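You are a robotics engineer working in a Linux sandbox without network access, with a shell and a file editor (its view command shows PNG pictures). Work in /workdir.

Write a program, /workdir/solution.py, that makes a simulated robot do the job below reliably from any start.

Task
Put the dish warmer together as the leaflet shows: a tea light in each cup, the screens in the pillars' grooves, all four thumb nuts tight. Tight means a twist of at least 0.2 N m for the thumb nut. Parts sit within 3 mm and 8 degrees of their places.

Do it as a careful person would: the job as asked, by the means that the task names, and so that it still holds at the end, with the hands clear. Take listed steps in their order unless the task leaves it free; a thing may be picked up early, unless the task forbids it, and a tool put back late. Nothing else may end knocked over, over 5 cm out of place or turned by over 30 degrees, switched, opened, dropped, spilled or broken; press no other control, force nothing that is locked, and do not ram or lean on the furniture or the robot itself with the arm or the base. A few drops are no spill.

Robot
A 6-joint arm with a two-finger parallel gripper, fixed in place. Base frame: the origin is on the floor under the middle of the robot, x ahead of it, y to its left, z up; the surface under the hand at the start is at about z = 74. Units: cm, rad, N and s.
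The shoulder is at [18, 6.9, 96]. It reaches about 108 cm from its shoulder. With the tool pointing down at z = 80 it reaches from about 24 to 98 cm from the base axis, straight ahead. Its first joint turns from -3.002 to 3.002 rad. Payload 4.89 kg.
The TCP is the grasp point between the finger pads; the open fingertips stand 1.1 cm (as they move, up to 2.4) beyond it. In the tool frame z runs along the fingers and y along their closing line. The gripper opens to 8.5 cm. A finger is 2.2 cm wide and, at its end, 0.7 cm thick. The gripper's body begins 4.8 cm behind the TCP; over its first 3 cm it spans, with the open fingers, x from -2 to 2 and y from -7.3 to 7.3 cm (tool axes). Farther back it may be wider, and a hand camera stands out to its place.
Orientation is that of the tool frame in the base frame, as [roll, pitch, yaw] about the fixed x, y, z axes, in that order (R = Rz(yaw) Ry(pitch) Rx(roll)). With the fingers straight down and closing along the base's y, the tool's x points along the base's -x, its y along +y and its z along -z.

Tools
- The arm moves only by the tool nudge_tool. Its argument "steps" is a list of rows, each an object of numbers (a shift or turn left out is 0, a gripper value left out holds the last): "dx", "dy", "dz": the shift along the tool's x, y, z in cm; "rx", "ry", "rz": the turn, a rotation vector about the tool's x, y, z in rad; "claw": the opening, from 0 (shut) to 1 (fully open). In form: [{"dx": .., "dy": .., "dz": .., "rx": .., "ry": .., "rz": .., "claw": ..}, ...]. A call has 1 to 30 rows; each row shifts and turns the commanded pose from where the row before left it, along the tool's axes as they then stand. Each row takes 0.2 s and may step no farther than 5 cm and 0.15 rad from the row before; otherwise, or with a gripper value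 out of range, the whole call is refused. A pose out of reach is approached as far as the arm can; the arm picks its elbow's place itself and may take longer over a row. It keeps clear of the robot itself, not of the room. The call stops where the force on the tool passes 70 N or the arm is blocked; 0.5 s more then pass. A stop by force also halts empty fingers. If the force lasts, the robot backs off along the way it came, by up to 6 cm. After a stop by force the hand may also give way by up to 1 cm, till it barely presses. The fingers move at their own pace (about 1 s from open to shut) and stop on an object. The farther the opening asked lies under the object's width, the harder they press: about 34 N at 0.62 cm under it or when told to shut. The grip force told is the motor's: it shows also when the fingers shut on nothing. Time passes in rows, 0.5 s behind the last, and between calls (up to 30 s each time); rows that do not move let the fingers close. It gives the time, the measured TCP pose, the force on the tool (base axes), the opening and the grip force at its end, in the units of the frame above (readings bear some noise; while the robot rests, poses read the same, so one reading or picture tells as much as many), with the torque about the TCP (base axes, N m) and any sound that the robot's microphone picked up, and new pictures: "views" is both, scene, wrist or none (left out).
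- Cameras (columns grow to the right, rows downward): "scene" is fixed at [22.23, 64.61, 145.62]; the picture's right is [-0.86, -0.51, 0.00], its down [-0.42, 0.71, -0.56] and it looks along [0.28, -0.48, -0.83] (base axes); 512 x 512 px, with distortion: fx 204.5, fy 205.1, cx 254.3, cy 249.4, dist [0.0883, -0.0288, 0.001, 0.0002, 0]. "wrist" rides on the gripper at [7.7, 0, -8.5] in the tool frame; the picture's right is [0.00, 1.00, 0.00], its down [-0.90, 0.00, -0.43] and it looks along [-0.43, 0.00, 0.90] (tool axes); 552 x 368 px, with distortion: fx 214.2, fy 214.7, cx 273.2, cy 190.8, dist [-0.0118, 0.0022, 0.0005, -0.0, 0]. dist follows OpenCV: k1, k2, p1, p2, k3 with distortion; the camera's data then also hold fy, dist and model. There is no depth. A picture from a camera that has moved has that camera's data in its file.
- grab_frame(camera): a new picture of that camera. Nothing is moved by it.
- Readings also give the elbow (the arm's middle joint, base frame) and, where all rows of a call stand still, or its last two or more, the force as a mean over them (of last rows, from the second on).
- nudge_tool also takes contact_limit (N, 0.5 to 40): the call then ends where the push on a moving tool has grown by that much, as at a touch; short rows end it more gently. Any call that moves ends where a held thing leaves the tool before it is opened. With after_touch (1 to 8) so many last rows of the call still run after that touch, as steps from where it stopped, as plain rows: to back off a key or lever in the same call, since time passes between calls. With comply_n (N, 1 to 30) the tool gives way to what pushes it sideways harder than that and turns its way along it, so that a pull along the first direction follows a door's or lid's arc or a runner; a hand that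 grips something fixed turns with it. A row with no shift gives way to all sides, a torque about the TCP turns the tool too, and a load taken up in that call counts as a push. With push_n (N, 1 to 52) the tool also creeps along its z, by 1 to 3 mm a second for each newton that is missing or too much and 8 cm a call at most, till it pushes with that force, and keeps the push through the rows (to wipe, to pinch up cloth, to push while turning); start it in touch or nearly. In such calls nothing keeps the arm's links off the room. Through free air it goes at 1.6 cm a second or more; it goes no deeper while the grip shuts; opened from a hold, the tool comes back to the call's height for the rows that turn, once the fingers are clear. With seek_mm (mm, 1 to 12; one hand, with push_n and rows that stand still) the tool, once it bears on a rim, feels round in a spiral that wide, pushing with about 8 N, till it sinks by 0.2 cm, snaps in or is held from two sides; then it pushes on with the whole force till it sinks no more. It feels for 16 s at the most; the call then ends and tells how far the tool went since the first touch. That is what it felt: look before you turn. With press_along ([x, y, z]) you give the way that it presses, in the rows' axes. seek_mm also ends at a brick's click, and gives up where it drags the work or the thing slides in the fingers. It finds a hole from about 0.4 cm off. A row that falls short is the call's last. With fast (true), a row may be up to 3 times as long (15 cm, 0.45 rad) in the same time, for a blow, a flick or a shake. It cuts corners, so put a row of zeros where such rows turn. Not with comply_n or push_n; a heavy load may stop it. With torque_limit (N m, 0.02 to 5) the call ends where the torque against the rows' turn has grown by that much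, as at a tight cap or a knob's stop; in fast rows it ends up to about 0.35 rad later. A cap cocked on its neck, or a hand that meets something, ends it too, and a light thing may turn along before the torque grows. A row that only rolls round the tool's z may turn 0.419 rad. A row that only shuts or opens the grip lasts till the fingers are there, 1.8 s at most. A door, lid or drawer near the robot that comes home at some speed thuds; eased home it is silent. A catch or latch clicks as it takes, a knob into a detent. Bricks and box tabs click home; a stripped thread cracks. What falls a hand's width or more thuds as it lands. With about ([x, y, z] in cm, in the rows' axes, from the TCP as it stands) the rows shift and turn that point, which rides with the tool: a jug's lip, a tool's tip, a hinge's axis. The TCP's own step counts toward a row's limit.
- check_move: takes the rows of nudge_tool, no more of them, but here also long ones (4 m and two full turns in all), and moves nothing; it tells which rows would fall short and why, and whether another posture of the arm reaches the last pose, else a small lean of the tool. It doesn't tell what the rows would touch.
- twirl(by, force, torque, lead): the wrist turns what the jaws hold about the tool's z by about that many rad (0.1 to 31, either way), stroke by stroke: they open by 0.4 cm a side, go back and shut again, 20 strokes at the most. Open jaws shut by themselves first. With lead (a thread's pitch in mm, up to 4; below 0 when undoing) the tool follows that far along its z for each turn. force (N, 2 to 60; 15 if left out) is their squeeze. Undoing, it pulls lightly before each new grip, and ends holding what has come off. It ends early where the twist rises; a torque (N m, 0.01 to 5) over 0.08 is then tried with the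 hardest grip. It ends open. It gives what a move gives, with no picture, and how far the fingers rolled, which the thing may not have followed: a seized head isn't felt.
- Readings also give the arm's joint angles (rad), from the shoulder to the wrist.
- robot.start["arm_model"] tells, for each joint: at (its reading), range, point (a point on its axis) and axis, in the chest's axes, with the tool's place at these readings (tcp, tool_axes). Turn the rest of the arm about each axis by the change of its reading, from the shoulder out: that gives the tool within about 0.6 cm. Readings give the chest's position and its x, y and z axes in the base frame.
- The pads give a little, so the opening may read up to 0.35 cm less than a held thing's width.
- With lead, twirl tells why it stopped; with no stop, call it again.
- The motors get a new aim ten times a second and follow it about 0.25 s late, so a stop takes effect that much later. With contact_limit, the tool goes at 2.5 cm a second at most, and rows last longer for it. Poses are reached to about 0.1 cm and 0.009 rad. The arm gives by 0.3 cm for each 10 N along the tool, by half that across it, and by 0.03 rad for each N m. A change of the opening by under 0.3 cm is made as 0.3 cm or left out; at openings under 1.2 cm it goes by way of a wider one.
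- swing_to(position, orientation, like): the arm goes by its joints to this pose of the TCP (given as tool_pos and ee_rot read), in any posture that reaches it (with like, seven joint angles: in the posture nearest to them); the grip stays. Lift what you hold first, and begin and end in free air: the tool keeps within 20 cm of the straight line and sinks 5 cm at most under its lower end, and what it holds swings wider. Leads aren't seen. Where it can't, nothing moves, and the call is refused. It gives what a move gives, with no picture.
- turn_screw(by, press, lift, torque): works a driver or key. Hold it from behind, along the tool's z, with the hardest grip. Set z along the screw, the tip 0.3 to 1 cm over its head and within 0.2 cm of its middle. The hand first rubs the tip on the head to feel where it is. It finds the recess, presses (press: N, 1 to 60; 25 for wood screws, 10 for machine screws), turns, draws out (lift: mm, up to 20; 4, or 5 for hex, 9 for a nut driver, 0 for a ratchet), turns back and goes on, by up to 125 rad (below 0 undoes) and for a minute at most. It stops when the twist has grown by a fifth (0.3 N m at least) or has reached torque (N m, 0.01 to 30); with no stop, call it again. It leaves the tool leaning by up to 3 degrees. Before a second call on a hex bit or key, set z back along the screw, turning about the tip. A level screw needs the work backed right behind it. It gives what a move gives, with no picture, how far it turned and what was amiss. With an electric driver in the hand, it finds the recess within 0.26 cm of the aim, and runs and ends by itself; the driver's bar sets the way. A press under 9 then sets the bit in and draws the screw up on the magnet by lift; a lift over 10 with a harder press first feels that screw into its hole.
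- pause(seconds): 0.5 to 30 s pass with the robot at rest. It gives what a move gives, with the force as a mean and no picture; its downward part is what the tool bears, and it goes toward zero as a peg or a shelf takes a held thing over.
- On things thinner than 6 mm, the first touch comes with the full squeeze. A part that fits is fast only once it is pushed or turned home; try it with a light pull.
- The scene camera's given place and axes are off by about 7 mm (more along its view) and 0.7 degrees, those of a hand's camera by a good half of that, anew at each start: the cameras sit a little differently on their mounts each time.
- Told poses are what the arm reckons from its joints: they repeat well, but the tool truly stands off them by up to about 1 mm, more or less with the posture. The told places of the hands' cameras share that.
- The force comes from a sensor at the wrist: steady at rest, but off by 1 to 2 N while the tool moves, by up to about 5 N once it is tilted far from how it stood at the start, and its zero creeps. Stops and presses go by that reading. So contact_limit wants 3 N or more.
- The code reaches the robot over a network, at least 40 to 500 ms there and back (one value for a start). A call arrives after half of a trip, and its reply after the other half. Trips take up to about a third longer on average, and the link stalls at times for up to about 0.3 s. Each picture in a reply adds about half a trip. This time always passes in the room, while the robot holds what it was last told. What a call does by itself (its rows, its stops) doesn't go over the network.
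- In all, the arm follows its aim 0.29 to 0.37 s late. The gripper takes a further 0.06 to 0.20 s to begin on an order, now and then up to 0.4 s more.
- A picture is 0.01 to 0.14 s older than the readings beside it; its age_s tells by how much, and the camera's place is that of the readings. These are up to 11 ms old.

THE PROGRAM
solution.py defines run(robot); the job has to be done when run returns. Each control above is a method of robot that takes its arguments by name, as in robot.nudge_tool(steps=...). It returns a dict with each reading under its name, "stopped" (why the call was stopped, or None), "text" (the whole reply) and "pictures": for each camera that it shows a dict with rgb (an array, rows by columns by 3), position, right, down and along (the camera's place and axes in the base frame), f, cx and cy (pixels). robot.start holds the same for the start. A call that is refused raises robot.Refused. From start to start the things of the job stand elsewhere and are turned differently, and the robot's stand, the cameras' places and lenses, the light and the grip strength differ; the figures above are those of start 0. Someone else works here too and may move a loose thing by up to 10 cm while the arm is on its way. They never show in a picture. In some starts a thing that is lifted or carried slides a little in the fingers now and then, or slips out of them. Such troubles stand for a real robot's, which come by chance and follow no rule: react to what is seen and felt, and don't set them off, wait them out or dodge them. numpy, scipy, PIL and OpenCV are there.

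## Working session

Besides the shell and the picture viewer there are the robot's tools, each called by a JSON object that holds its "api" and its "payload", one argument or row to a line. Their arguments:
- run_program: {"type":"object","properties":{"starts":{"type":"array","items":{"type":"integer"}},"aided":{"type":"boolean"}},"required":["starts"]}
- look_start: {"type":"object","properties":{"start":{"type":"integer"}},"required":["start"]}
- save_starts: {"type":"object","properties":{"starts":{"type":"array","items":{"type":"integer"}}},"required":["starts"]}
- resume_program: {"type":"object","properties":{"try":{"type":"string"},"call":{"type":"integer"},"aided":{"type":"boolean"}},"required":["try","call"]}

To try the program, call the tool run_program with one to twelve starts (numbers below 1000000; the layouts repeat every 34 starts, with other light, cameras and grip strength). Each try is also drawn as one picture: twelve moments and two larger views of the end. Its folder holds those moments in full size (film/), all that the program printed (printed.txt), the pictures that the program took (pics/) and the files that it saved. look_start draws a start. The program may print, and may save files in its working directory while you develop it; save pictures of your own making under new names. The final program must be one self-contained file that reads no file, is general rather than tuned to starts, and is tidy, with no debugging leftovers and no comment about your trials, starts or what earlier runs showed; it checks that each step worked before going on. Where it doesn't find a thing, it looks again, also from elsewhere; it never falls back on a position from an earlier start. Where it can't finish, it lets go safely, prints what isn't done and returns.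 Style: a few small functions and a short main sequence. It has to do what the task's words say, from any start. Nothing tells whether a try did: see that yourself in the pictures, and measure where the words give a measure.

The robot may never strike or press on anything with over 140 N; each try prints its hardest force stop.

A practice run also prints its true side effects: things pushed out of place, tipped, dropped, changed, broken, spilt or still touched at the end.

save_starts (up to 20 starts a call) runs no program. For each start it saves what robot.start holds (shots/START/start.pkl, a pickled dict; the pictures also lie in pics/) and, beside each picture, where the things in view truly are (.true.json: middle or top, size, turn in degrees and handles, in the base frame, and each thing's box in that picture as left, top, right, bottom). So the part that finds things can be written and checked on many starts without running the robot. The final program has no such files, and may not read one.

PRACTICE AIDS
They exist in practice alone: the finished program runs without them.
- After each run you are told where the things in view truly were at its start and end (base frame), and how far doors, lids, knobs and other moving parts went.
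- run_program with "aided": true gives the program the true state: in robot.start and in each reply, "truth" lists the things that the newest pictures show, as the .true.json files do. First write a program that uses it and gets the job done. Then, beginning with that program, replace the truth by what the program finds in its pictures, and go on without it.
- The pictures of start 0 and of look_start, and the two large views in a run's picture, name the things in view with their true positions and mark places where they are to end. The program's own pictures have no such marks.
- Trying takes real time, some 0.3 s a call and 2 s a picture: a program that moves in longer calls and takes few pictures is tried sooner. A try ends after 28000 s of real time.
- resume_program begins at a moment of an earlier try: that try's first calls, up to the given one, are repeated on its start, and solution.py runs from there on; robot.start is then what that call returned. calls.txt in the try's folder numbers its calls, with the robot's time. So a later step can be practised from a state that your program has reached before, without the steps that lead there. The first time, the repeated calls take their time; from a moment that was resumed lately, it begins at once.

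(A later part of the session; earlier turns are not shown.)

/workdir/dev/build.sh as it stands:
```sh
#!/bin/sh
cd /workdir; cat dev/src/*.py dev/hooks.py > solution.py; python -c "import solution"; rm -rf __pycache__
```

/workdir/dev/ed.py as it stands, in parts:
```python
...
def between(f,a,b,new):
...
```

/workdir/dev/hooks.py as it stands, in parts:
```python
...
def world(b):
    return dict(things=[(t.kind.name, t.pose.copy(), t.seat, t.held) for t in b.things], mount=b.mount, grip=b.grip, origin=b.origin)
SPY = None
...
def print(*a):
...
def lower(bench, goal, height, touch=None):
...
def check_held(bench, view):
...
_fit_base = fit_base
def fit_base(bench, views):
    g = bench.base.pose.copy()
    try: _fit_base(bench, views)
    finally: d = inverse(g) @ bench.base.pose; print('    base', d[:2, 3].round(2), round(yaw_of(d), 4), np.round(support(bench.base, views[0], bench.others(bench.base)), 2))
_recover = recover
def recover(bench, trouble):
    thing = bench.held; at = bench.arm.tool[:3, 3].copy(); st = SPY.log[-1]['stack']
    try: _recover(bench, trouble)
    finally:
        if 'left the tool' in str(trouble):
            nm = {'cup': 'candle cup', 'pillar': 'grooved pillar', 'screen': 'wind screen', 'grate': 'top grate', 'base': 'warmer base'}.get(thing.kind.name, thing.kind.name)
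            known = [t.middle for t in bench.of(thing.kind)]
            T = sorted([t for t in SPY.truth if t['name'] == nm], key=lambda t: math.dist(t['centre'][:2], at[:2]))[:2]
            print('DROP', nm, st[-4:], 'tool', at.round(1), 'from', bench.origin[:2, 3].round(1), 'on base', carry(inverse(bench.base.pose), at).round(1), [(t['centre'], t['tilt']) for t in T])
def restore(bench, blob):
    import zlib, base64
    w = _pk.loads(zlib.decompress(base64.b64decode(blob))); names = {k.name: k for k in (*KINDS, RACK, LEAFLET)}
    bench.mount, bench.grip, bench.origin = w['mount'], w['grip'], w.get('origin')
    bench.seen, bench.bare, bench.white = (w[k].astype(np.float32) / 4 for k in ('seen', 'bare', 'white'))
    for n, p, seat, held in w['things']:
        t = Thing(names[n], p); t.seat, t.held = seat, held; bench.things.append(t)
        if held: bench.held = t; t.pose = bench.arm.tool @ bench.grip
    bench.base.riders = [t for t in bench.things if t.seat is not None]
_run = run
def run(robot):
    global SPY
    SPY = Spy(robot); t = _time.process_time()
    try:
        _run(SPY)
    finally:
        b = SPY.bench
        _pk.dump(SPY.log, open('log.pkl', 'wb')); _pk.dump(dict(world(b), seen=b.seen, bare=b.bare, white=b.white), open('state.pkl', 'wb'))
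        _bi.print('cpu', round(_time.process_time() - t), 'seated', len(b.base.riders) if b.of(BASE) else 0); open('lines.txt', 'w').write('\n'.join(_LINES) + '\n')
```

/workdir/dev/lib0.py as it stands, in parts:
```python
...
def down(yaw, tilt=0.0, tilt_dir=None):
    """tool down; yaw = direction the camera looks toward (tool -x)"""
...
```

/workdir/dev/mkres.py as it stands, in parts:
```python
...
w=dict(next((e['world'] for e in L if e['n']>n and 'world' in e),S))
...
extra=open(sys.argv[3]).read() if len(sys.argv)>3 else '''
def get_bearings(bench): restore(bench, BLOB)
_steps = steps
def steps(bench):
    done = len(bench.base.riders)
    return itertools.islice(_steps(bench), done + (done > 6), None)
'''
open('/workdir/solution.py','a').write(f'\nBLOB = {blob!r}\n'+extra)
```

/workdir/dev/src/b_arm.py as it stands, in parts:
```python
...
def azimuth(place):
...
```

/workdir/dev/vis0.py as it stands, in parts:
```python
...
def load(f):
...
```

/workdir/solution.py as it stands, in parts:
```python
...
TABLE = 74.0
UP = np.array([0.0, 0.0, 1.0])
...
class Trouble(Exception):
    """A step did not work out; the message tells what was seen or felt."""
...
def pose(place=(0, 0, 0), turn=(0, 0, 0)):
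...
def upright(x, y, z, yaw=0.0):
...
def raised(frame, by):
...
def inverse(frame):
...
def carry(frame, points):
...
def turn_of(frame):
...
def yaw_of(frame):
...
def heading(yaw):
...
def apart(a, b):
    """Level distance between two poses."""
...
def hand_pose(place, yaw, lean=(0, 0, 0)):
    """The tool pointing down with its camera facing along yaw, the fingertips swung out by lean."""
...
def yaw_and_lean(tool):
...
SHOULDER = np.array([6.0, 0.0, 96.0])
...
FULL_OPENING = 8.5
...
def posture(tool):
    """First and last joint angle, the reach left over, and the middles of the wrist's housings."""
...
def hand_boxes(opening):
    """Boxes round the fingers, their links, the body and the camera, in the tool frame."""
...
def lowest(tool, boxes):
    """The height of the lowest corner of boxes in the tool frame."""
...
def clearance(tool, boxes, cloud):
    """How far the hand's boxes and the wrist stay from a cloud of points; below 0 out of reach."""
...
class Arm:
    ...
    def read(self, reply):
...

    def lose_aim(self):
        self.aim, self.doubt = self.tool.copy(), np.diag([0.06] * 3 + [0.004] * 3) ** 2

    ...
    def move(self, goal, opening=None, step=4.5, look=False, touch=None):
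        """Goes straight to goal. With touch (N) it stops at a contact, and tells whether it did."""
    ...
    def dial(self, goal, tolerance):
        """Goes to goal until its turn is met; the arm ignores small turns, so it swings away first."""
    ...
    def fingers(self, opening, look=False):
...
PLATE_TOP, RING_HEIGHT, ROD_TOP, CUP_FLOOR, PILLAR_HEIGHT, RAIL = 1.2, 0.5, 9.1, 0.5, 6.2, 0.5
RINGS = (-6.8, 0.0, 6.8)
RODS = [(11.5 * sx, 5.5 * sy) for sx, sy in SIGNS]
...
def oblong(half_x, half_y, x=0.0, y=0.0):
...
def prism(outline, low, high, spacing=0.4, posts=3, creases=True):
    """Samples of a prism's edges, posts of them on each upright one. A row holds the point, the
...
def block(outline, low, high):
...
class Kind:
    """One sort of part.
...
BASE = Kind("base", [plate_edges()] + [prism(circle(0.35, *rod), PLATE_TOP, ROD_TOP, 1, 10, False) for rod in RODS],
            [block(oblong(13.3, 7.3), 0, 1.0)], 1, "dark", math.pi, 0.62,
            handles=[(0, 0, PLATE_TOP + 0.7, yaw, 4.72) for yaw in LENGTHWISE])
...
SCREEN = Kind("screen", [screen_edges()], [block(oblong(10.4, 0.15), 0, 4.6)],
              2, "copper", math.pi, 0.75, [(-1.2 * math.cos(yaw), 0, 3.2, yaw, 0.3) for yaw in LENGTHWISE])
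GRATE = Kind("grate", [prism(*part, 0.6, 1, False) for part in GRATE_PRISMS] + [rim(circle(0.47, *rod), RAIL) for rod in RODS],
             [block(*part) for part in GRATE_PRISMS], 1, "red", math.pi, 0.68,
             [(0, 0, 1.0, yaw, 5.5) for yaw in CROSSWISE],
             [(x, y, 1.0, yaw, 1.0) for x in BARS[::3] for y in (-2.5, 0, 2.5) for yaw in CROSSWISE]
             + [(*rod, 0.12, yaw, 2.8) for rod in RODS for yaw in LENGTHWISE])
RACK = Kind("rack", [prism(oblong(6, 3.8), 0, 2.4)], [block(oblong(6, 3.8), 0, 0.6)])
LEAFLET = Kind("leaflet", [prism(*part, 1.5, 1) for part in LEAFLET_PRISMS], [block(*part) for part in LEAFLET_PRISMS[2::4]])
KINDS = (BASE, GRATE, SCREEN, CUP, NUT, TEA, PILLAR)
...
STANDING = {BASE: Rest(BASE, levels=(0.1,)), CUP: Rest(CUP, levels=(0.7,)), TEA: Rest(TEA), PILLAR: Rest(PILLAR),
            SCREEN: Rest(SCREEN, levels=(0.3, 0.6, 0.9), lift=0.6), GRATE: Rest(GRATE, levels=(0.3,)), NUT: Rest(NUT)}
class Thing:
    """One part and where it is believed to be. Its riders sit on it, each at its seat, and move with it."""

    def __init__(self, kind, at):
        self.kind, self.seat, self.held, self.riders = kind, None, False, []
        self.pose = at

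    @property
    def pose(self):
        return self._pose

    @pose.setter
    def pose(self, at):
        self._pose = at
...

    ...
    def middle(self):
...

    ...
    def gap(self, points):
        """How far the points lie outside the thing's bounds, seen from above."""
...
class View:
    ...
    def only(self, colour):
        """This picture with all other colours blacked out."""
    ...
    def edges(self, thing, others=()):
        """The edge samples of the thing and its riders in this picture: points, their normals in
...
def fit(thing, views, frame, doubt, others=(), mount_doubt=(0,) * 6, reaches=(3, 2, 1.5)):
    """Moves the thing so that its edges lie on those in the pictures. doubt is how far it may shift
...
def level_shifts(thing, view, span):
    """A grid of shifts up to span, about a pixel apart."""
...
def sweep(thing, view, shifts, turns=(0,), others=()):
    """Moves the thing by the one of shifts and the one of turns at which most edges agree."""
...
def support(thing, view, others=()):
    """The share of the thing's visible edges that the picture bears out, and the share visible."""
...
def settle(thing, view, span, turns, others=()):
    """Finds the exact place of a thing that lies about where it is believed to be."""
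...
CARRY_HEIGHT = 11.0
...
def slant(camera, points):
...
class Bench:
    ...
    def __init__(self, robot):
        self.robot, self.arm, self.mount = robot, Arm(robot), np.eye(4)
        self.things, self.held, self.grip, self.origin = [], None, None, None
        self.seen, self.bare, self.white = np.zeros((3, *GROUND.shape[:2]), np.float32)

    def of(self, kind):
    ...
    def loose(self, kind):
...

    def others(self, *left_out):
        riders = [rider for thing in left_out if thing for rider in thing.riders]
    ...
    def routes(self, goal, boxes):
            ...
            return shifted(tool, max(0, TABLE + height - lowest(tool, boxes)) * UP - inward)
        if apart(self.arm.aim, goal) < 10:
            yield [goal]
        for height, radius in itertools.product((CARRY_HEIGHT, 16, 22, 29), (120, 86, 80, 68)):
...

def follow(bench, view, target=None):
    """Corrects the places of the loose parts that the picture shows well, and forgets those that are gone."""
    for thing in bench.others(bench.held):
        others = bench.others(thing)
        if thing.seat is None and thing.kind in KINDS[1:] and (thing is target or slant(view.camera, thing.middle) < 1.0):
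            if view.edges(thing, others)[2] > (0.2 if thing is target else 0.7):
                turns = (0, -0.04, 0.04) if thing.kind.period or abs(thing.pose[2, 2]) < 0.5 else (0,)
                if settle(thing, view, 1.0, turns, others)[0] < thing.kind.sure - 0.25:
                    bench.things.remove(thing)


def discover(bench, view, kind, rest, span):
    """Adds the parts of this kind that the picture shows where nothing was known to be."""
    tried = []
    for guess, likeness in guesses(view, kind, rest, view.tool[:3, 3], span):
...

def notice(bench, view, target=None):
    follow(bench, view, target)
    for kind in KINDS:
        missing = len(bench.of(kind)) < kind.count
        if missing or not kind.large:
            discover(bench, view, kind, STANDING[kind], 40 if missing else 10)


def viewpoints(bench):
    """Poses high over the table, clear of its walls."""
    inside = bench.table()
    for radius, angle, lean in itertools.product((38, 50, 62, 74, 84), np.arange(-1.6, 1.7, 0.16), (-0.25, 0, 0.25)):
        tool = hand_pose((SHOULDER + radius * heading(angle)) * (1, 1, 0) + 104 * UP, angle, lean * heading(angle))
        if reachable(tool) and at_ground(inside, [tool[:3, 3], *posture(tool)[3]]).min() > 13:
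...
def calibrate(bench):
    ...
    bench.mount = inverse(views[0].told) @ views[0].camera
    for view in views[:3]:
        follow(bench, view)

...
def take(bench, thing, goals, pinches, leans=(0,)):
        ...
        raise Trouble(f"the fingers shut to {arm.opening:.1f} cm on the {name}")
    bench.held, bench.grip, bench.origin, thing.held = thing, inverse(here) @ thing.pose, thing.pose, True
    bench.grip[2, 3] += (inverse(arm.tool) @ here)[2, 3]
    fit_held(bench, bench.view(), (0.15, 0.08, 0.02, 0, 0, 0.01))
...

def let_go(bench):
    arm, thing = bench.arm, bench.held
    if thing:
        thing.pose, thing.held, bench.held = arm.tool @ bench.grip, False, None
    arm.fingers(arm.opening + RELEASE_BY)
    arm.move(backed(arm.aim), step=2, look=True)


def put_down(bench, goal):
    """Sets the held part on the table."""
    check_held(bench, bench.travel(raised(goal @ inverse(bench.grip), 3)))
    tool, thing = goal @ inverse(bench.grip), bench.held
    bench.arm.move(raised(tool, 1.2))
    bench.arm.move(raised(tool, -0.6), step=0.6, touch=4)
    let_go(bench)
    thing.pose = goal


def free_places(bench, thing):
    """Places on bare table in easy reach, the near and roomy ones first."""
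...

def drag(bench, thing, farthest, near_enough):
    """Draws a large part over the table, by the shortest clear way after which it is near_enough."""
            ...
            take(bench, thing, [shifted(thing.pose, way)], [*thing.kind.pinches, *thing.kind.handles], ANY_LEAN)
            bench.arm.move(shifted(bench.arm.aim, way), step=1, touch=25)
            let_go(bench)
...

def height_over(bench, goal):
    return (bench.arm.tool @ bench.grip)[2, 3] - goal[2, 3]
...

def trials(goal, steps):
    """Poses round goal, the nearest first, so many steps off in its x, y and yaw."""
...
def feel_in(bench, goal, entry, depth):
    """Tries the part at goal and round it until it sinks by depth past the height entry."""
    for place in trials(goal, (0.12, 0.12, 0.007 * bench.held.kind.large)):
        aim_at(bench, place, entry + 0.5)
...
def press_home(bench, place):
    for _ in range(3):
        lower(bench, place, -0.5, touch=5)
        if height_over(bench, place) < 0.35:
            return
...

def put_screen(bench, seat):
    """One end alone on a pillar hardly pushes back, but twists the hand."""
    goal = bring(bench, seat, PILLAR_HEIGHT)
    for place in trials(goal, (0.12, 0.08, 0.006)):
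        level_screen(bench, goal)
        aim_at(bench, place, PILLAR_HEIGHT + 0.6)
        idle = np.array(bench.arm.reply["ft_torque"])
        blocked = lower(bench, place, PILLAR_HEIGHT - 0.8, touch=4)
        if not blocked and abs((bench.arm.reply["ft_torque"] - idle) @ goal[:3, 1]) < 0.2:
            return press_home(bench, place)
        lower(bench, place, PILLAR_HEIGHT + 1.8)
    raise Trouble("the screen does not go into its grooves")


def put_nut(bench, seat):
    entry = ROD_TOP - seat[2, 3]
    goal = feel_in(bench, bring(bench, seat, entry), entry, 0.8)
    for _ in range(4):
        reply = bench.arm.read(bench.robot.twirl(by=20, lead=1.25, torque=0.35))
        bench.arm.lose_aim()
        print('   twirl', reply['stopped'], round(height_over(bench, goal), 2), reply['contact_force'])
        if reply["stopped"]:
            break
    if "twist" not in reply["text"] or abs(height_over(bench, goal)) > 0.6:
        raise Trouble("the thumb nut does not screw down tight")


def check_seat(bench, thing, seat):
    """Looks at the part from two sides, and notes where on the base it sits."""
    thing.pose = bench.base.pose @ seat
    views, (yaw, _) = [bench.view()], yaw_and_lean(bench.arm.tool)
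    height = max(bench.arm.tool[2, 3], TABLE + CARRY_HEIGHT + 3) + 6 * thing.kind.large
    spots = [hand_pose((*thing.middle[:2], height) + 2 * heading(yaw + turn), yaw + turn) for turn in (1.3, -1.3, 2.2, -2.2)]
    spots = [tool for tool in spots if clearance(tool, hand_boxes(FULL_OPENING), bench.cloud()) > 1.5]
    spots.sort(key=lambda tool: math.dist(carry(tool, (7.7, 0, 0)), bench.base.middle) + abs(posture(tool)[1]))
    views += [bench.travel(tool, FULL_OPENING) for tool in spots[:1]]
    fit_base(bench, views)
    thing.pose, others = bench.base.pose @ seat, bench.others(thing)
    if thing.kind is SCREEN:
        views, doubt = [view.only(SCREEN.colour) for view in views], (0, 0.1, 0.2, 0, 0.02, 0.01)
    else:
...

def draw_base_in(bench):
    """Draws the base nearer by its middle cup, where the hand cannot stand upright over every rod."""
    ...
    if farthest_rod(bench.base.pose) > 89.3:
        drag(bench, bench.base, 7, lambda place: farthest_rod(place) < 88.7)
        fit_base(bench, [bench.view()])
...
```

```bash
cd /workdir && for r in runs/021_start*; do echo $r; grep -v "^\[[0-9]*\]  " $r/lines.txt | head -12; done; cat dev/dv.py; grep -h "seat " runs/021_start*/lines.txt | grep -E "screen|grate|nut"
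```

```text
runs/021_start0
[145] Trouble: the fingers shut to 3.4 cm on the tea light.
[218] Trouble: the pillar sticks 2.2 cm over its seat.
[243] Trouble: the pillar sticks 2.3 cm over its seat.
[409] Trouble: the screen does not show in its place.
[437] Trouble: no screen was found.
[465] Trouble: no screen was found.
[493] Trouble: no screen was found.
[493] gave up no screen was found
runs/021_start1
[308] Trouble: the thumb nut does not screw down tight.
[312] Trouble: the thumb nut does not show in the fingers.
[314] Trouble: the thumb nut does not show in the fingers.
[316] Trouble: the thumb nut does not show in the fingers.
[316] gave up the thumb nut does not show in the fingers
runs/021_start2
[287] Trouble: the thumb nut does not screw down tight.
[291] Trouble: the thumb nut does not show in the fingers.
[293] Trouble: the thumb nut does not show in the fingers.
[295] Trouble: the thumb nut does not show in the fingers.
[295] gave up the thumb nut does not show in the fingers
runs/021_start4
[269] Trouble: stopped in row 10: the held thing left the tool; the commanded pose is now the measured one.
[273] DROP top grate ['persist', 'install', 'drag'] tool [89.2 -4.4 77. ] from [111.6  -6.3] on base [29.8 11.9  3. ] [([103.4, -3.8, 75.1], 0)]
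[302] Trouble: the grate cannot be gripped.
[316] Trouble: the fingers shut to 0.0 cm on the grate.
runs/021_start5
[206] Trouble: the screen sticks 3.3 cm over its seat.
[209] Trouble: the screen does not show in the fingers.
[211] Trouble: the screen does not show in the fingers.
[229] Trouble: the screen does not meet the pillars.
[229] gave up the screen does not meet the pillars
runs/021_start6
runs/021_start7
[209] Trouble: the screen does not show in its place.
[222] Trouble: the screen does not meet the pillars.
[241] Trouble: the screen does not meet the pillars.
[260] Trouble: the screen does not meet the pillars.
[260] gave up the screen does not meet the pillars
runs/021_start8
[212] Trouble: the screen sticks 3.3 cm over its seat.
[313] Trouble: the thumb nut does not screw down tight.
[316] Trouble: the thumb nut does not show in the fingers.
[318] Trouble: the thumb nut does not show in the fingers.
[320] Trouble: the thumb nut does not show in the fingers.
[320] gave up the thumb nut does not show in the fingers
import sys,pickle,glob,time,math
import numpy as np,cv2
np.set_printoptions(precision=3,suppress=True,linewidth=170)
for _f in sorted(glob.glob('/workdir/dev/src/[a-z]_*.py')): exec(compile(open(_f).read(),_f,'exec'))
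NAMES={'candle cup':CUP,'tea light':TEA,'grooved pillar':PILLAR,'wind screen':SCREEN,'top grate':GRATE,'thumb nut':NUT,'warmer base':BASE}
def loadlog(run):
    return pickle.load(open(glob.glob(f'/workdir/runs/{run}*')[0]+'/log.pkl','rb'))
def toolof(s): return pose(s['tool_pos'],Rotation.from_euler('xyz',s['ee_rot']).as_rotvec())
def viewof(e,mount=np.eye(4)):
    p=dict(e['pic'],rgb=cv2.imdecode(e['png'],1)); v=View(p,toolof(e['state']),e['state']['gripper_width'],mount); v.e=e; return v
def tthing(t):
    k=NAMES[t['name']]; p=upright(t['centre'][0],t['centre'][1],t['foot_top_z'][0],math.radians(t['yaw']))
    return Thing(k,p@pose((-0.35,0,0)) if k is PILLAR else p)
def draw(v,things,sc=3,pad=14,box=None,others=()):
    uv=[v.project(v.edges(t,others)[0]) for t in things]; uv=np.vstack(uv+[np.zeros((0,2))]); h,w=v.clear.shape
    if box is None:
        if len(uv)==0: box=(0,0,w,h)
        else: box=(*np.clip(uv.min(0)-pad,0,[w-2,h-2]).astype(int),*np.clip(uv.max(0)+pad,2,[w,h]).astype(int))
    x0,y0,x1,y1=box
    im=cv2.resize(v.picture['rgb'][y0:y1,x0:x1,::-1],None,fx=sc,fy=sc,interpolation=cv2.INTER_CUBIC)
    for p in uv: cv2.circle(im,tuple(((p-[x0,y0]+.5)*sc-.5).round().astype(int).tolist()),1 if sc>2 else 0,(0,255,0),-1)
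    return im
def tile(ims,cols,out='/workdir/dev/out/a.jpg'):
    rows=[]
    for r in range(0,len(ims),cols):
        h=max(i.shape[0] for i in ims[r:r+cols]); rows.append(np.hstack([cv2.copyMakeBorder(i,0,h-i.shape[0]+2,0,2,0) for i in ims[r:r+cols]]))
    w=max(r.shape[1] for r in rows)
    cv2.imwrite(out,np.vstack([cv2.copyMakeBorder(r,0,0,0,w-r.shape[1],0) for r in rows]),[1,92])
[361]   seat screen [ 0.    0.02 -0.21] [ 0.    -0.002 -0.005] 0.85
[409]   seat screen [ 0.   -0.11 -0.54] [-0.    -0.049  0.001] 0.92
[212]   seat screen [ 0.   -0.   -0.21] [-0.    -0.003  0.001] 0.86
[232]   seat screen [ 0.    0.09 -0.19] [0.    0.008 0.005] 0.92
[274]   seat grate [ 0.03 -0.04  0.03] [-0.004 -0.001 -0.001] 0.82
[292]   seat thumb nut [0.01 0.04 0.07] [-0.002  0.006  0.   ] 0.94
[208]   seat screen [-0.   -0.03 -0.31] [-0.    -0.012  0.004] 0.92
[228]   seat screen [ 0.   -0.06 -0.14] [-0.    -0.008  0.001] 0.98
[252]   seat grate [-0.   -0.01  0.02] [-0.001 -0.    -0.001] 0.84
[271]   seat thumb nut [0.01 0.01 0.09] [ 0.003 -0.002  0.   ] 0.93
[243]   seat screen [-0.   -0.02 -0.23] [-0.    -0.016  0.005] 0.95
[263]   seat screen [0.   0.02 0.  ] [ 0.    -0.018 -0.   ] 0.89
[357]   seat grate [-0.04 -0.06 -0.01] [-0.009  0.002  0.   ] 0.77
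[375]   seat thumb nut [ 0.01 -0.01  0.06] [-0.011  0.002  0.   ] 0.86
[394]   seat thumb nut [0.01 0.02 0.05] [ 0.004 -0.004  0.   ] 0.84
[412]   seat thumb nut [ 0.03 -0.02  0.04] [-0.005 -0.007  0.   ] 0.75
[430]   seat thumb nut [-0.01 -0.03  0.02] [-0.008  0.001  0.   ] 0.91
[242]   seat screen [-0.    0.05 -0.16] [ 0.    -0.007  0.007] 0.91
[262]   seat screen [-0.   -0.01  0.02] [-0.    -0.032 -0.002] 0.94
[318]   seat grate [0.05 0.01 0.04] [-0.002 -0.001  0.002] 0.87
[339]   seat thumb nut [ 0.01 -0.04  0.1 ] [-0.016  0.004 -0.   ] 0.91
[357]   seat thumb nut [0.06 0.   0.09] [-0.005 -0.03  -0.   ] 0.92
[375]   seat thumb nut [ 0.02 -0.02  0.02] [ 0.002  0.008 -0.   ] 0.91
[393]   seat thumb nut [-0.01  0.    0.13] [-0.002  0.003 -0.   ] 0.95
[209]   seat screen [ 0.   -0.12 -0.36] [ 0.    -0.01   0.003] 0.9
[243]   seat screen [-0.    0.01 -0.08] [ 0.    -0.008 -0.002] 0.95
[270]   seat screen [0.   0.03 0.02] [-0.    -0.013 -0.001] 0.93
[294]   seat grate [ 0.08 -0.03  0.04] [-0.004 -0.001 -0.001] 0.74
```

```bash
cd /workdir && python - <<'E'
import pickle,glob,re
for s in (1,2,8,6):
  L=pickle.load(open(glob.glob(f'/workdir/runs/021_start{s}')[0]+'/log.pkl','rb'))
  for i,e in enumerate(L):
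    if e['call']=='twirl':
        if L[i-1]['call']!='twirl': print('  before',L[i-1]['tool_pos'],L[i-1]['clock'])
        print(s,e['n'],e['clock'],e['tool_pos'],e['ee_rot'],re.findall(r'fingers rolled.*',e['text'],re.S)[0].replace('\n',' | '), [k for k in e if 'roll' in k or 'stroke' in k])
E
```

```text
  before [69.35, -14.92, 85.49] 597.6
1 287 663.1 [69.28, -14.98, 85.09] [-3.131, -0.009, 0.012] fingers rolled: 19.897 | strokes: 7 ['fingers rolled', 'strokes']
1 288 725.4 [69.34, -14.95, 84.87] [3.136, -0.019, 0.009] fingers rolled: 15.708 | strokes: 6 ['fingers rolled', 'strokes']
1 289 798.2 [69.31, -14.97, 84.87] [3.131, 0.002, 2.288] fingers rolled: 10.28 | strokes: 8 | stopped: the twist at the wrist rose to the torque asked for ['fingers rolled', 'strokes']
  before [77.22, -22.64, 85.5] 826.8
1 305 891.1 [77.16, -22.65, 85.28] [3.133, -0.007, 0.096] fingers rolled: 19.024 | strokes: 7 ['fingers rolled', 'strokes']
1 306 953.2 [77.17, -22.67, 85.11] [3.135, 0.003, 0.098] fingers rolled: 15.708 | strokes: 6 ['fingers rolled', 'strokes']
1 307 1015.8 [77.19, -22.66, 84.97] [-3.136, 0.004, 0.876] fingers rolled: 8.639 | strokes: 7 ['fingers rolled', 'strokes']
1 308 1086.9 [77.13, -22.69, 84.82] [-3.135, -0.005, 0.016] fingers rolled: 16.581 | strokes: 6 ['fingers rolled', 'strokes']
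  before [79.94, -14.06, 85.49] 658.0
2 265 725.1 [79.88, -14.1, 85.04] [-3.133, -0.007, 0.18] fingers rolled: 19.722 | strokes: 7 ['fingers rolled', 'strokes']
2 266 789.0 [79.94, -14.04, 84.73] [3.134, -0.01, 0.183] fingers rolled: 15.708 | strokes: 6 ['fingers rolled', 'strokes']
2 267 866.0 [79.91, -14.03, 84.6] [3.135, 0.012, 2.339] fingers rolled: 10.42 | strokes: 8 ['fingers rolled', 'strokes']
2 268 894.9 [80.01, -14.06, 84.55] [-3.138, 0.01, 2.836] fingers rolled: 2.653 | strokes: 4 | stopped: the twist at the wrist rose to the torque asked for ['fingers rolled', 'strokes']
  before [87.74, -21.81, 85.44] 927.3
2 284 993.9 [87.74, -21.85, 85.13] [-3.134, -0.002, 0.089] fingers rolled: 19.024 | strokes: 7 ['fingers rolled', 'strokes']
2 285 1058.3 [87.71, -21.83, 84.91] [3.141, -0.014, 0.092] fingers rolled: 15.708 | strokes: 6 ['fingers rolled', 'strokes']
2 286 1131.2 [87.72, -21.84, 84.9] [3.138, 0.019, 2.979] fingers rolled: 8.587 | strokes: 8 ['fingers rolled', 'strokes']
2 287 1210.0 [87.7, -21.83, 84.86] [-3.14, 0.009, 2.905] fingers rolled: 9.425 | strokes: 9 ['fingers rolled', 'strokes']
  before [46.72, -20.33, 85.37] 685.7
8 310 750.0 [46.68, -20.36, 85.19] [3.131, 0.011, -0.295] fingers rolled: 16.406 | strokes: 6 ['fingers rolled', 'strokes']
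8 311 816.1 [46.67, -20.36, 84.93] [3.135, 0.009, -0.29] fingers rolled: 15.708 | strokes: 6 ['fingers rolled', 'strokes']
8 312 879.9 [46.66, -20.37, 84.84] [-3.129, 0.012, 1.775] fingers rolled: 11.554 | strokes: 6 ['fingers rolled', 'strokes']
8 313 950.4 [46.66, -20.36, 84.84] [-3.129, 0.014, 1.728] fingers rolled: 10.507 | strokes: 8 ['fingers rolled', 'strokes']
  before [74.74, -18.18, 85.65] 677.9
6 334 746.2 [74.63, -18.26, 85.67] [-3.126, 0.004, 0.016] fingers rolled: 19.897 | strokes: 7 ['fingers rolled', 'strokes']
6 335 812.2 [74.7, -18.28, 85.4] [-3.133, -0.004, 0.024] fingers rolled: 15.708 | strokes: 6 ['fingers rolled', 'strokes']
6 336 860.6 [74.68, -18.28, 85.32] [3.127, -0.004, 2.764] fingers rolled: 6.615 | strokes: 5 | stopped: the twist at the wrist rose to the torque asked for ['fingers rolled', 'strokes']
  before [82.58, -25.89, 85.44] 891.2
6 352 959.3 [82.61, -25.94, 85.08] [-3.131, -0.007, -0.06] fingers rolled: 19.199 | strokes: 7 ['fingers rolled', 'strokes']
6 353 1025.2 [82.57, -25.92, 84.84] [-3.136, -0.007, -0.063] fingers rolled: 15.708 | strokes: 6 ['fingers rolled', 'strokes']
6 354 1052.4 [82.54, -25.92, 84.82] [3.136, -0.014, 0.997] fingers rolled: 2.199 | strokes: 3 | stopped: the twist at the wrist rose to the torque asked for ['fingers rolled', 'strokes']
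  before [58.6, -34.8, 85.46] 1086.6
6 370 1152.4 [58.67, -34.74, 85.21] [3.135, 0.01, -0.325] fingers rolled: 16.581 | strokes: 6 ['fingers rolled', 'strokes']
6 371 1218.8 [58.7, -34.76, 84.87] [3.135, 0.003, -0.306] fingers rolled: 15.708 | strokes: 6 ['fingers rolled', 'strokes']
6 372 1257.9 [58.67, -34.74, 84.79] [-3.138, -0.002, 0.826] fingers rolled: 5.707 | strokes: 4 | stopped: the twist at the wrist rose to the torque asked for ['fingers rolled', 'strokes']
  before [66.55, -42.43, 85.49] 1289.8
6 388 1356.4 [66.57, -42.42, 85.16] [3.133, -0.005, -0.239] fingers rolled: 17.279 | strokes: 7 ['fingers rolled', 'strokes']
6 389 1422.3 [66.54, -42.42, 84.84] [-3.137, 0.005, -0.239] fingers rolled: 15.708 | strokes: 6 ['fingers rolled', 'strokes']
6 390 1459.3 [66.56, -42.43, 84.84] [-3.141, -0.014, 1.868] fingers rolled: 4.817 | strokes: 4 | stopped: the twist at the wrist rose to the torque asked for ['fingers rolled', 'strokes']
```

```bash
cd /workdir && python - <<'E'
import pickle,glob,re
for s in (0,1,2,4,5,6,7,8):
  L=pickle.load(open(glob.glob(f'/workdir/runs/021_start{s}')[0]+'/log.pkl','rb'))
  print(s,max(e.get('grasp_force',0) for e in L), [ (e['grasp_force'],e['gripper_width']) for i,e in enumerate(L[:-1]) if L[i+1]['call']=='twirl' and e['call']!='twirl'])
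E
ls runs/021_start2; for f in runs/021_start2/*.txt; do echo $f; tail -5 $f | cut -c1-400; done
```

```text
0 34.5 []
1 21.6 [(20.7, 2.65), (20.7, 2.69)]
2 24.5 [(23.9, 2.58), (23.5, 2.69)]
4 35.4 [(34.9, 2.67), (35.0, 2.64), (35.2, 2.67), (34.7, 2.64)]
5 31.3 []
6 39.6 [(39.3, 2.63), (38.4, 2.59), (38.3, 2.66), (39.1, 2.63)]
7 32.4 []
8 25.7 [(25.1, 2.6)]
calls.txt
film
film.png
lines.txt
log.pkl
pics
printed.txt
solution.py
state.pkl
runs/021_start2/calls.txt
291 1216.9 s nudge_tool
292 1218.8 s nudge_tool
293 1220.7 s nudge_tool
294 1222.4 s nudge_tool
295 1224.3 s nudge_tool
runs/021_start2/lines.txt
[293]     held [ 0.09 -0.02  0.81] [-0.    -0.004 -0.   ] [0.1 1. ] at [ 0.16 -0.09  4.66]
[293] Trouble: the thumb nut does not show in the fingers.
[295]     held [0.08 0.01 0.58] [ 0.    -0.001  0.   ] [0.07 1.  ] at [ 0.24 -0.08  5.24]
[295] Trouble: the thumb nut does not show in the fingers.
[295] gave up the thumb nut does not show in the fingers
runs/021_start2/printed.txt
[291] Trouble: the thumb nut does not show in the fingers.
[293] Trouble: the thumb nut does not show in the fingers.
[295] Trouble: the thumb nut does not show in the fingers.
[295] gave up the thumb nut does not show in the fingers
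cpu 27 seated 14
```

```bash
cd /workdir && cat dev/k7.py; python dev/k7.py 019 020 021 2>&1 | tail -70
```

```text
exec(open('/workdir/dev/dv.py').read())
for run in sys.argv[1:]:
    L=loadlog(run)
    for i,e in enumerate(L[:-1]):
        if e.get('stack',[''])[2:3]==['put_screen'] and e['stack'][3]=='lower' and e['kw'].get('contact_limit'):
            T=toolof(e); a=L[i-1]; nxt=L[i+1]['stack']
            print(run,e['n'],'stop' if e['stopped'] else '    ','grip',e['grasp_force'],'dF',round(e['contact_force'][2]-a['contact_force'][2],1),'dT',round((np.array(e['ft_torque'])-a['ft_torque'])@T[:3,1],2),'home' if 'press_home' in nxt else '', 'stuck' if 'press_home' in L[i+2]['stack'] else '')
021 203      grip 26.4 dF 3.3 dT 0.14 home stuck
```

```bash
cd /workdir && python dev/k7.py 019_start{0,1,3,4} 020_start{0,1,3,4} 021_start{0,1,2,4,5,6,7,8} 2>&1 | tail -70
```

```text
Traceback (most recent call last):
  File "/workdir/dev/k7.py", line 3, in <module>
    L=loadlog(run)
  File "<string>", line 7, in loadlog
IndexError: list index out of range
```

```bash
cd /workdir && python dev/k7.py 020_start{0,1,3,4} 021_start{0,1,2,4,5,6,7,8} 2>&1 | tail -70
```

```text
021_start0 320      grip 28.8 dF 3.5 dT -0.34  
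021_start0 327 stop grip 29.2 dF 1.0 dT -0.04  
021_start0 334 stop grip 29.2 dF -0.3 dT 0.01  
021_start0 343 stop grip 28.8 dF -0.6 dT -0.02  
021_start0 350 stop grip 29.1 dF -0.2 dT -0.03  
021_start0 357      grip 28.7 dF -0.3 dT -0.03 home 
021_start0 377 stop grip 28.7 dF -0.2 dT -0.0  
021_start0 384 stop grip 29.1 dF -0.4 dT 0.07  
021_start0 391 stop grip 28.7 dF -0.6 dT 0.04  
021_start0 398 stop grip 29.4 dF -0.6 dT -0.07  
021_start0 405      grip 29.1 dF 0.0 dT -0.01 home 
021_start1 208      grip 16.0 dF 1.2 dT 0.12 home 
021_start1 228      grip 16.5 dF 0.3 dT -0.11 home 
021_start2 204      grip 19.4 dF -0.5 dT 0.13 home 
021_start2 224      grip 19.4 dF 0.5 dT -0.11 home 
021_start4 239      grip 29.9 dF -0.1 dT -0.02 home 
021_start4 259      grip 30.2 dF -0.1 dT 0.13 home 
021_start5 203      grip 26.4 dF 3.3 dT 0.14 home stuck
021_start6 202 stop grip 33.9 dF -0.1 dT -0.03  
021_start6 211 stop grip 34.0 dF 0.4 dT 0.01  
021_start6 218 stop grip 33.7 dF -0.9 dT 0.01  
021_start6 227 stop grip 34.1 dF -0.2 dT -0.03  
021_start6 238      grip 34.6 dF -0.1 dT -0.05 home 
021_start6 258      grip 34.1 dF 0.2 dT 0.01 home 
021_start7 205      grip 26.6 dF -0.4 dT 0.01 home 
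021_start8 209      grip 20.6 dF 3.2 dT 0.14 home stuck
021_start8 239      grip 20.7 dF 0.2 dT -0.08 home 
021_start8 259      grip 20.7 dF 2.8 dT 0.23  
021_start8 266      grip 20.4 dF 0.8 dT -0.09 home 
```

```bash
cd /workdir && cp -r dev/src dev/src_021 && python - <<'E'
import sys; sys.path.insert(0,'dev'); from ed import *
sub('c','RACK = Kind("rack", [prism(oblong(6, 3.8), 0, 2.4)], [block(oblong(6, 3.8), 0, 0.6)])','RACK = Kind("rack", [prism(oblong(7, 4), 0, 2.4)], [block(oblong(7, 4), 0, 0.6)])')
sub('c','''        self.kind, self.seat, self.held, self.riders = kind, None, False, []
        self.pose = at
''','''        self.kind, self.seat, self.held, self.riders = kind, None, False, []
        self.pose = self.home = at
''')
sub('b','''    def lose_aim(self):''','''    @property
    def load(self):
        """The force and the torque on the tool."""
        return np.r_[self.reply["contact_force"], self.reply["ft_torque"]]

    def lose_aim(self):''')
sub('f','self.things, self.held, self.grip, self.origin = [], None, None, None','self.things, self.held, self.grip = [], None, None')
sub('f','''    def others(self, *left_out):''','''    def missing(self, kind):
        return len(self.of(kind)) < kind.count

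    def release(self):
        """Notes that the hand has left its part where it is."""
        if self.held:
            self.held.pose, self.held.held, self.held = self.arm.tool @ self.grip, False, None

    def others(self, *left_out):''')
sub('f','''        if apart(self.arm.aim, goal) < 10:
            yield [goal]''','''        if apart(self.arm.aim, goal) < 10 and clearance(self.arm.aim, boxes, self.cloud()) > 0.5:
            yield [goal]''')
between('f','def follow(','def discover(','''def follow(bench, view, target=None):
    """Corrects the places of the loose parts that the picture shows well, and forgets those that are gone."""
    for thing in bench.others(bench.held):
        kind, before, others = thing.kind, thing.pose, bench.others(thing)
        if thing.seat is None and kind in KINDS[1:] and (thing is target or slant(view.camera, thing.middle) < 1.0):
            if view.edges(thing, others)[2] > (0.2 if thing is target else 0.7):
                turns = (0, -0.04, 0.04) if kind.period or abs(thing.pose[2, 2]) < 0.5 else (0,)
                if settle(thing, view, 1.0 + kind.large, turns, others)[0] < kind.sure - 0.25:
                    thing.pose = before
                    if thing is target or not kind.large:
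                        bench.things.remove(thing)


''')
between('f','def notice(','def viewpoints(','''def notice(bench, view, target=None):
    """Brings what is known of the table up to date with a picture."""
    follow(bench, view, target)
    for kind in KINDS:
        if bench.missing(kind) or not kind.large:
            discover(bench, view, kind, STANDING[kind], 40 if bench.missing(kind) else 10)
    screens = bench.loose(SCREEN)
    if len(screens) == 2 and apart(screens[0].pose, screens[1].pose) < 6:
        rack = upright(*(screens[0].middle + screens[1].middle)[:2] / 2, TABLE, yaw_of(screens[0].pose))
        bench.things = bench.others(*bench.of(RACK)) + [Thing(RACK, rack)]


''')
between('f','def get_bearings(',None,'''def get_bearings(bench):
    bench.things = []
    survey(bench, lambda: not any(map(bench.missing, KINDS)))
    if not bench.of(BASE):
        raise Trouble("the base was not found")
    find_leaflet(bench)
    calibrate(bench)


''')
sub('f','''    for view in views[:3]:
        follow(bench, view)''','''    for view in views[:3]:
        notice(bench, view)''')
sub('g','''    bench.held, bench.grip, bench.origin, thing.held = thing, inverse(here) @ thing.pose, thing.pose, True
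''','''    if bench.base.gap(thing.middle) > 0:
        thing.home = thing.pose
    bench.held, bench.grip, thing.held = thing, inverse(here) @ thing.pose, True
''')
between('g','def let_go(','def free_places(','''def let_go(bench):
    bench.release()
    bench.arm.fingers(bench.arm.opening + RELEASE_BY)
    bench.arm.move(backed(bench.arm.aim), step=2, look=True)


def put_down(bench, goal):
    """Sets the held part down by touch, however it sits in the fingers."""
    tool, thing = goal @ inverse(bench.grip), bench.held
    bench.travel(raised(tool, 6))
    for _ in range(3):
        bench.arm.move(raised(tool, -0.6), step=1, touch=8 if thing.kind is SCREEN else 4)
        if bench.arm.tool[2, 3] < tool[2, 3] + 0.5:
            break
    let_go(bench)
    thing.pose = goal


''')
sub('g','def drag(bench, thing, farthest, near_enough):','def drag(bench, thing, farthest, force, near_enough):')
sub('g','step=1, touch=25)','step=1, touch=force)')
between('h','def fit_base(','def height_over(','''def fit_base(bench, views):
    """Finds the base's exact place, and with it that of the parts on it."""
    base = bench.base
    others = bench.others(base)
    if support(base, views[0], others)[0] < 0.4:
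        sweep(base, views[0], level_shifts(base, views[0], 1.2), (0, -0.04, 0.04), others)
    fit(base, views, base.pose, (0.15, 0.15, 0, 0, 0, 0.01), others)
    if max(support(base, view, others)[0] for view in views) < 0.35:
        raise Trouble("the base is not where it was seen")


def bring(bench, seat, entry):
    """Carries the held part over its seat, and measures both from there."""
    def hover():
        return raised(bench.base.pose @ seat @ inverse(bench.grip), entry + 2.5)
    bench.arm.move(raised(bench.arm.aim, 3), step=1.5)
    height = CARRY_HEIGHT + 4 + hover()[2, 3] - lowest(hover(), bench.boxes(8))
    views = []
    for tool in (over(bench, bench.base.middle, yaw_and_lean(hover())[0], height), hover()):
        if tool is not None:
            views.insert(0, bench.travel(tool))
            check_held(bench, views[0])
            fit_base(bench, views)
    bench.arm.dial(hover(), 0.003 if bench.held.kind.large else 0.01)
    return bench.base.pose @ seat


''')
sub('h','def trials(goal, steps):','def nearby(goal, steps):')
sub('h','[:27]','[:33]')
sub('h','in trials(','in nearby(',2)
sub('h','''    for _ in range(3):
        lower(bench, place, -0.5, touch=5)
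''','''    for force in (5, 8, 12, 12, 12):
        lower(bench, place, -0.5, touch=force)
''')
between('h','def put_screen(','def draw_base_in(','''def put_screen(bench, seat):
    """One end alone on a pillar only tilts the screen in the fingers, with a slight push and a twist."""
    goal = bring(bench, seat, PILLAR_HEIGHT)
    for place in nearby(goal, (0.12, 0.08, 0.006)):
        level_screen(bench, goal)
        aim_at(bench, place, PILLAR_HEIGHT + 0.6)
        idle = bench.arm.load
        blocked = lower(bench, place, PILLAR_HEIGHT - 0.8, touch=4)
        push, twist = np.split(bench.arm.load - idle, 2)
        if not blocked and push[2] < 1.8 and abs(twist @ goal[:3, 1]) < 0.2:
            return press_home(bench, place)
        lower(bench, place, PILLAR_HEIGHT + 1.8)
    raise Trouble("the screen does not go into its grooves")


def put_nut(bench, seat):
    """Screws the nut down. Fingers that slip on it before the first twist is reached try a lesser one."""
    entry = ROD_TOP - seat[2, 3]
    if apart(bench.held.pose, bench.base.pose @ seat) > 0.4:
        feel_in(bench, bring(bench, seat, entry), entry, 0.8)
    bench.release()
    for torque in [0.3] * 5 + [0.24] * 5:
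        why = bench.arm.read(bench.robot.twirl(by=20, lead=THREAD_PITCH, torque=torque))["stopped"]
        bench.arm.lose_aim()
        if why and "torque asked" in why:
            return
    raise Trouble("the thumb nut does not screw down tight")


def side_views(bench, thing):
    """Clear poses over the thing, turned well away from the hand's present one."""
    yaw = yaw_and_lean(bench.arm.tool)[0]
    height = max(bench.arm.tool[2, 3], TABLE + CARRY_HEIGHT + 3) + 6 * thing.kind.large
    tools = [hand_pose((*thing.middle[:2], height) + 2 * heading(yaw + turn), yaw + turn) for turn in (1.3, -1.3, 2.2, -2.2)]
    tools = [tool for tool in tools if clearance(tool, hand_boxes(FULL_OPENING), bench.cloud()) > 1.5]
    return sorted(tools, key=lambda tool: math.dist(carry(tool, (7.7, 0, 0)), bench.base.middle) + abs(posture(tool)[1]))


def sits_right(bench, thing, seat, views):
    """Measures where on the base the part is, and tells whether that is its seat."""
    fit_base(bench, views)
    thing.pose, others = bench.base.pose @ seat, bench.others(thing)
    if thing.kind is SCREEN:
        views, doubt = [view.only(SCREEN.colour) for view in views], (0, 0.1, 0, 0, 0, 0.01)
    else:
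        doubt = (0.2, 0.2, 0.2, 0.04, 0.04, 0.1 * (thing.kind.period > 0))
        sweep(thing, views[-1], level_shifts(thing, views[-1], 0.4), (0,), others)
    fit(thing, views, thing.pose, doubt, others)
    off = inverse(bench.base.pose @ seat) @ thing.pose
    return (max(support(thing, view, others)[0] for view in views) > 0.45
            and np.linalg.norm(off[:2, 3]) < 0.3 and abs(off[2, 3]) < 0.3 and np.linalg.norm(turn_of(off)) < 0.09)


def check_seat(bench, thing, seat):
    """Looks at the part from two sides, and notes where on the base it sits."""
    thing.pose, first = bench.base.pose @ seat, bench.view()
    for tool in side_views(bench, thing) + [bench.arm.aim]:
        if sits_right(bench, thing, seat, [first, bench.travel(tool, FULL_OPENING)]):
            found = inverse(bench.base.pose) @ thing.pose
            thing.seat = upright(*found[:2, 3], seat[2, 3], yaw_of(found))
            thing.pose = bench.base.pose @ thing.seat
            return bench.base.riders.append(thing)
    raise Trouble(f"the {thing.kind.name} does not show in its place")


def pick_out(bench, kind):
    """The loose parts of this kind, those on the base and the near ones first; looks for missing ones."""
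    if bench.missing(kind):
        survey(bench, lambda: not bench.missing(kind))
    if not bench.loose(kind):
        raise Trouble(f"no {kind.name} was found")
    return sorted(bench.loose(kind), key=lambda thing: (bench.base.gap(thing.middle) > 0, math.dist(thing.middle, SHOULDER)))


def install(bench, kind, seat, put):
    seats = [seat @ pose(turn=turn * UP) for turn in np.arange(0, 6.2, kind.period or math.pi / 12)]
    leans = (0, 0.17, -0.17, 0.35, -0.35) if kind is SCREEN else (0,)
    for _ in range(4):
        things, goals = pick_out(bench, kind), [bench.base.pose @ seat for seat in seats]
        thing = next((thing for thing in things if best_grip(bench, thing, goals, kind.pinches, leans)), None)
        if thing:
            goal = take(bench, thing, goals, kind.pinches, leans)
            seat = min(seats, key=lambda seat: np.linalg.norm(turn_of(bench.base.pose @ seat @ inverse(goal))))
            put(bench, seat)
            let_go(bench)
            return check_seat(bench, thing, seat)
        if kind is GRATE:
            drag(bench, things[0], 27, 10, lambda place: math.dist(place[:2, 3], SHOULDER[:2]) < 87)
        else:
            fetch(bench, things[0])
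    raise Trouble(f"the {kind.name} cannot be gripped")


''')
sub('h','drag(bench, bench.base, 7, lambda','drag(bench, bench.base, 7, 22, lambda')
sub('c','RINGS = (-6.8','THREAD_PITCH = 1.25\nRINGS = (-6.8')
between('h','def recover(',None,'''def recover(bench, trouble):
    """Frees the hand after a trouble, and looks where things are now."""
    arm, thing = bench.arm, bench.held
    if thing and "left the tool" in str(trouble):
        bench.release()
        if not thing.kind.large:
            bench.things.remove(thing)
        bench.robot.pause(seconds=3)
    if bench.held:
        arm.move(raised(arm.aim, max(0.5, TABLE + CARRY_HEIGHT - lowest(arm.aim, bench.boxes(arm.opening)))))
        put_down(bench, thing.home)
    else:
        let_go(bench)
    tool = over(bench, arm.aim[:3, 3], yaw_and_lean(arm.aim)[0], 22)
    if tool is not None:
        notice(bench, bench.travel(tool, FULL_OPENING))


def persist(bench, action, *details):
    """Tries a step until it works, and tells whether it did."""
    trouble = None
    for tries_left in range(5, -1, -1):
        try:
            if trouble:
                recover(bench, trouble)
            if tries_left:
                action(bench, *details)
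                return True
        except (Trouble, bench.robot.Refused) as error:
            trouble = error
            print(f"Trouble: {error}.")
    return False


def run(robot):
    bench = Bench(robot)
    if all(persist(bench, *step) for step in steps(bench)):
        print("The dish warmer is put together.")
    else:
        seated = [thing.kind for thing in bench.things if thing.seat is not None]
        print("Not in place:", ", ".join(f"{kind.count - seated.count(kind)} x {kind.name}"
                                         for kind in KINDS[1:] if seated.count(kind) < kind.count))
''')
sub('h','''def steps(bench):
''','''def steps(bench):
    yield get_bearings,
''')
h='/workdir/dev/hooks.py'
sub(h,", grip=b.grip, origin=b.origin)",", grip=b.grip, homes=[t.home for t in b.things])")
sub(h,"bench.origin[:2, 3]","thing.home[:2, 3]")
sub(h,"bench.mount, bench.grip, bench.origin = w['mount'], w['grip'], w.get('origin')","bench.mount, bench.grip = w['mount'], w['grip']")
sub(h,"    bench.base.riders =","    for t, p in zip(bench.things, w.get('homes', [])): t.home = p\n    bench.base.riders =")
sub(h,"_recover = recover","""_sits = sits_right
def sits_right(bench, thing, seat, views):
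    r = _sits(bench, thing, seat, views); off = inverse(bench.base.pose @ seat) @ thing.pose
    print('  seat', thing.kind.name, r, off[:3, 3].round(2), turn_of(off).round(3), round(max(support(thing, v.only('copper') if thing.kind is SCREEN else v, bench.others(thing))[0] for v in views), 2))
    return r
_recover = recover""")
sub('/workdir/dev/mkres.py','''def get_bearings(bench): restore(bench, BLOB)
_steps = steps
def steps(bench):
    done = len(bench.base.riders)
    return itertools.islice(_steps(bench), done + (done > 6), None)''','''_steps = steps
def steps(bench):
    restore(bench, BLOB)
    done = len(bench.base.riders)
    return itertools.islice(_steps(bench), 1 + done + (done > 6), None)''')
E
dev/build.sh; wc -l solution.py; grep -n origin solution.py
```

```text
1406 solution.py
3:Lengths are in cm and angles in rad. A pose is a 4 x 4 matrix in the robot's base frame. The origin
```

```bash
cd /workdir && for r in runs/021_start*; do grep -h "  base " $r/lines.txt | python -c "
import sys,re,numpy as np
v=np.array([[float(x) for x in re.findall(r'-?\d+\.\d*(?:e-?\d+)?',l.split('base')[1])] for l in sys.stdin])
print('$r',len(v),'support pct',np.percentile(v[:,3],[0,5,25,50]).round(2),'shift max',np.sort(np.hypot(v[:,0],v[:,1]))[-3:].round(2))"; done
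```

```text
runs/021_start0 40 support pct [0.58 0.63 0.76 0.84] shift max [0.09 0.1  0.11]
runs/021_start1 44 support pct [0.66 0.68 0.79 0.83] shift max [0.05 0.05 0.07]
runs/021_start2 44 support pct [0.62 0.69 0.8  0.84] shift max [0.06 0.06 0.06]
runs/021_start4 52 support pct [0.61 0.65 0.69 0.76] shift max [0.05 0.08 0.17]
runs/021_start5 34 support pct [0.67 0.76 0.81 0.85] shift max [0.04 0.04 0.04]
runs/021_start6 51 support pct [0.66 0.73 0.8  0.86] shift max [0.04 0.05 0.06]
runs/021_start7 39 support pct [0.4  0.68 0.78 0.85] shift max [0.04 1.11 1.7 ]
runs/021_start8 43 support pct [0.59 0.64 0.76 0.81] shift max [0.05 0.05 0.05]
```

```bash
cd /workdir && python - <<'E'
import sys; sys.path.insert(0,'dev'); from ed import *
between('h','def fit_base(','def bring(','''def fit_base(bench, views, span=1.2, turns=(0, -0.04, 0.04)):
    """Finds the base's exact place, and with it that of the parts on it."""
    base, before = bench.base, bench.base.pose
    others = bench.others(base)
    if support(base, views[0], others)[0] < 0.5:
        sweep(base, views[0], level_shifts(base, views[0], span), turns, others)
    fit(base, views, base.pose, (0.15, 0.15, 0, 0, 0, 0.01), others)
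    if max(support(base, view, others)[0] for view in views) < 0.5:
        base.pose = before
        raise Trouble("the base is not where it was seen")


''')
between('h','def recover(','def persist(','''def free_hand(bench, trouble):
    arm, thing = bench.arm, bench.held
    if thing and "left the tool" in str(trouble):
        bench.release()
        if thing.kind is not BASE:
            bench.things.remove(thing)
        bench.robot.pause(seconds=3)
    if bench.held and thing.kind is not BASE:
        arm.move(raised(arm.aim, max(0.5, TABLE + CARRY_HEIGHT - lowest(arm.aim, bench.boxes(arm.opening)))))
        put_down(bench, thing.home)
    else:
        let_go(bench)


def look_again(bench):
    """Looks from high above at where the hand is, and at the base."""
    for place, yaw, height in [(bench.arm.aim[:3, 3], yaw_and_lean(bench.arm.aim)[0], 22),
                               *((base.middle, azimuth(base.middle), 27) for base in bench.of(BASE))]:
        view = bench.travel(over(bench, place, yaw, height) or bench.arm.aim, FULL_OPENING)
        notice(bench, view)
    if bench.of(BASE):
        fit_base(bench, [view], 11, np.arange(-0.6, 0.6, 0.04))


''')
sub('h','''                recover(bench, trouble)
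''','''                free_hand(bench, trouble)
                look_again(bench)
''')
E
grep -n "over(bench" dev/src/*.py
```

```text
dev/src/f_bench.py:124:def discover(bench, view, kind, rest, span):
dev/src/f_bench.py:143:            discover(bench, view, kind, STANDING[kind], 40 if bench.missing(kind) else 10)
dev/src/f_bench.py:201:def over(bench, place, yaw, height, lean=0.0, aside=0.0):
dev/src/f_bench.py:212:    spots = [over(bench, base.middle, ahead + turn, *rest) for turn, *rest in (
dev/src/h_job.py:22:    for tool in (over(bench, bench.base.middle, yaw_and_lean(hover())[0], height), hover()):
dev/src/h_job.py:31:def height_over(bench, goal):
dev/src/h_job.py:58:        if not lower(bench, place, entry - depth, touch=4) or height_over(bench, goal) < entry - 0.27:
dev/src/h_job.py:67:        if height_over(bench, place) < 0.35:
dev/src/h_job.py:69:    raise Trouble(f"the {bench.held.kind.name} sticks {height_over(bench, place):.1f} cm over its seat")
dev/src/h_job.py:235:        view = bench.travel(over(bench, place, yaw, height) or bench.arm.aim, FULL_OPENING)
```

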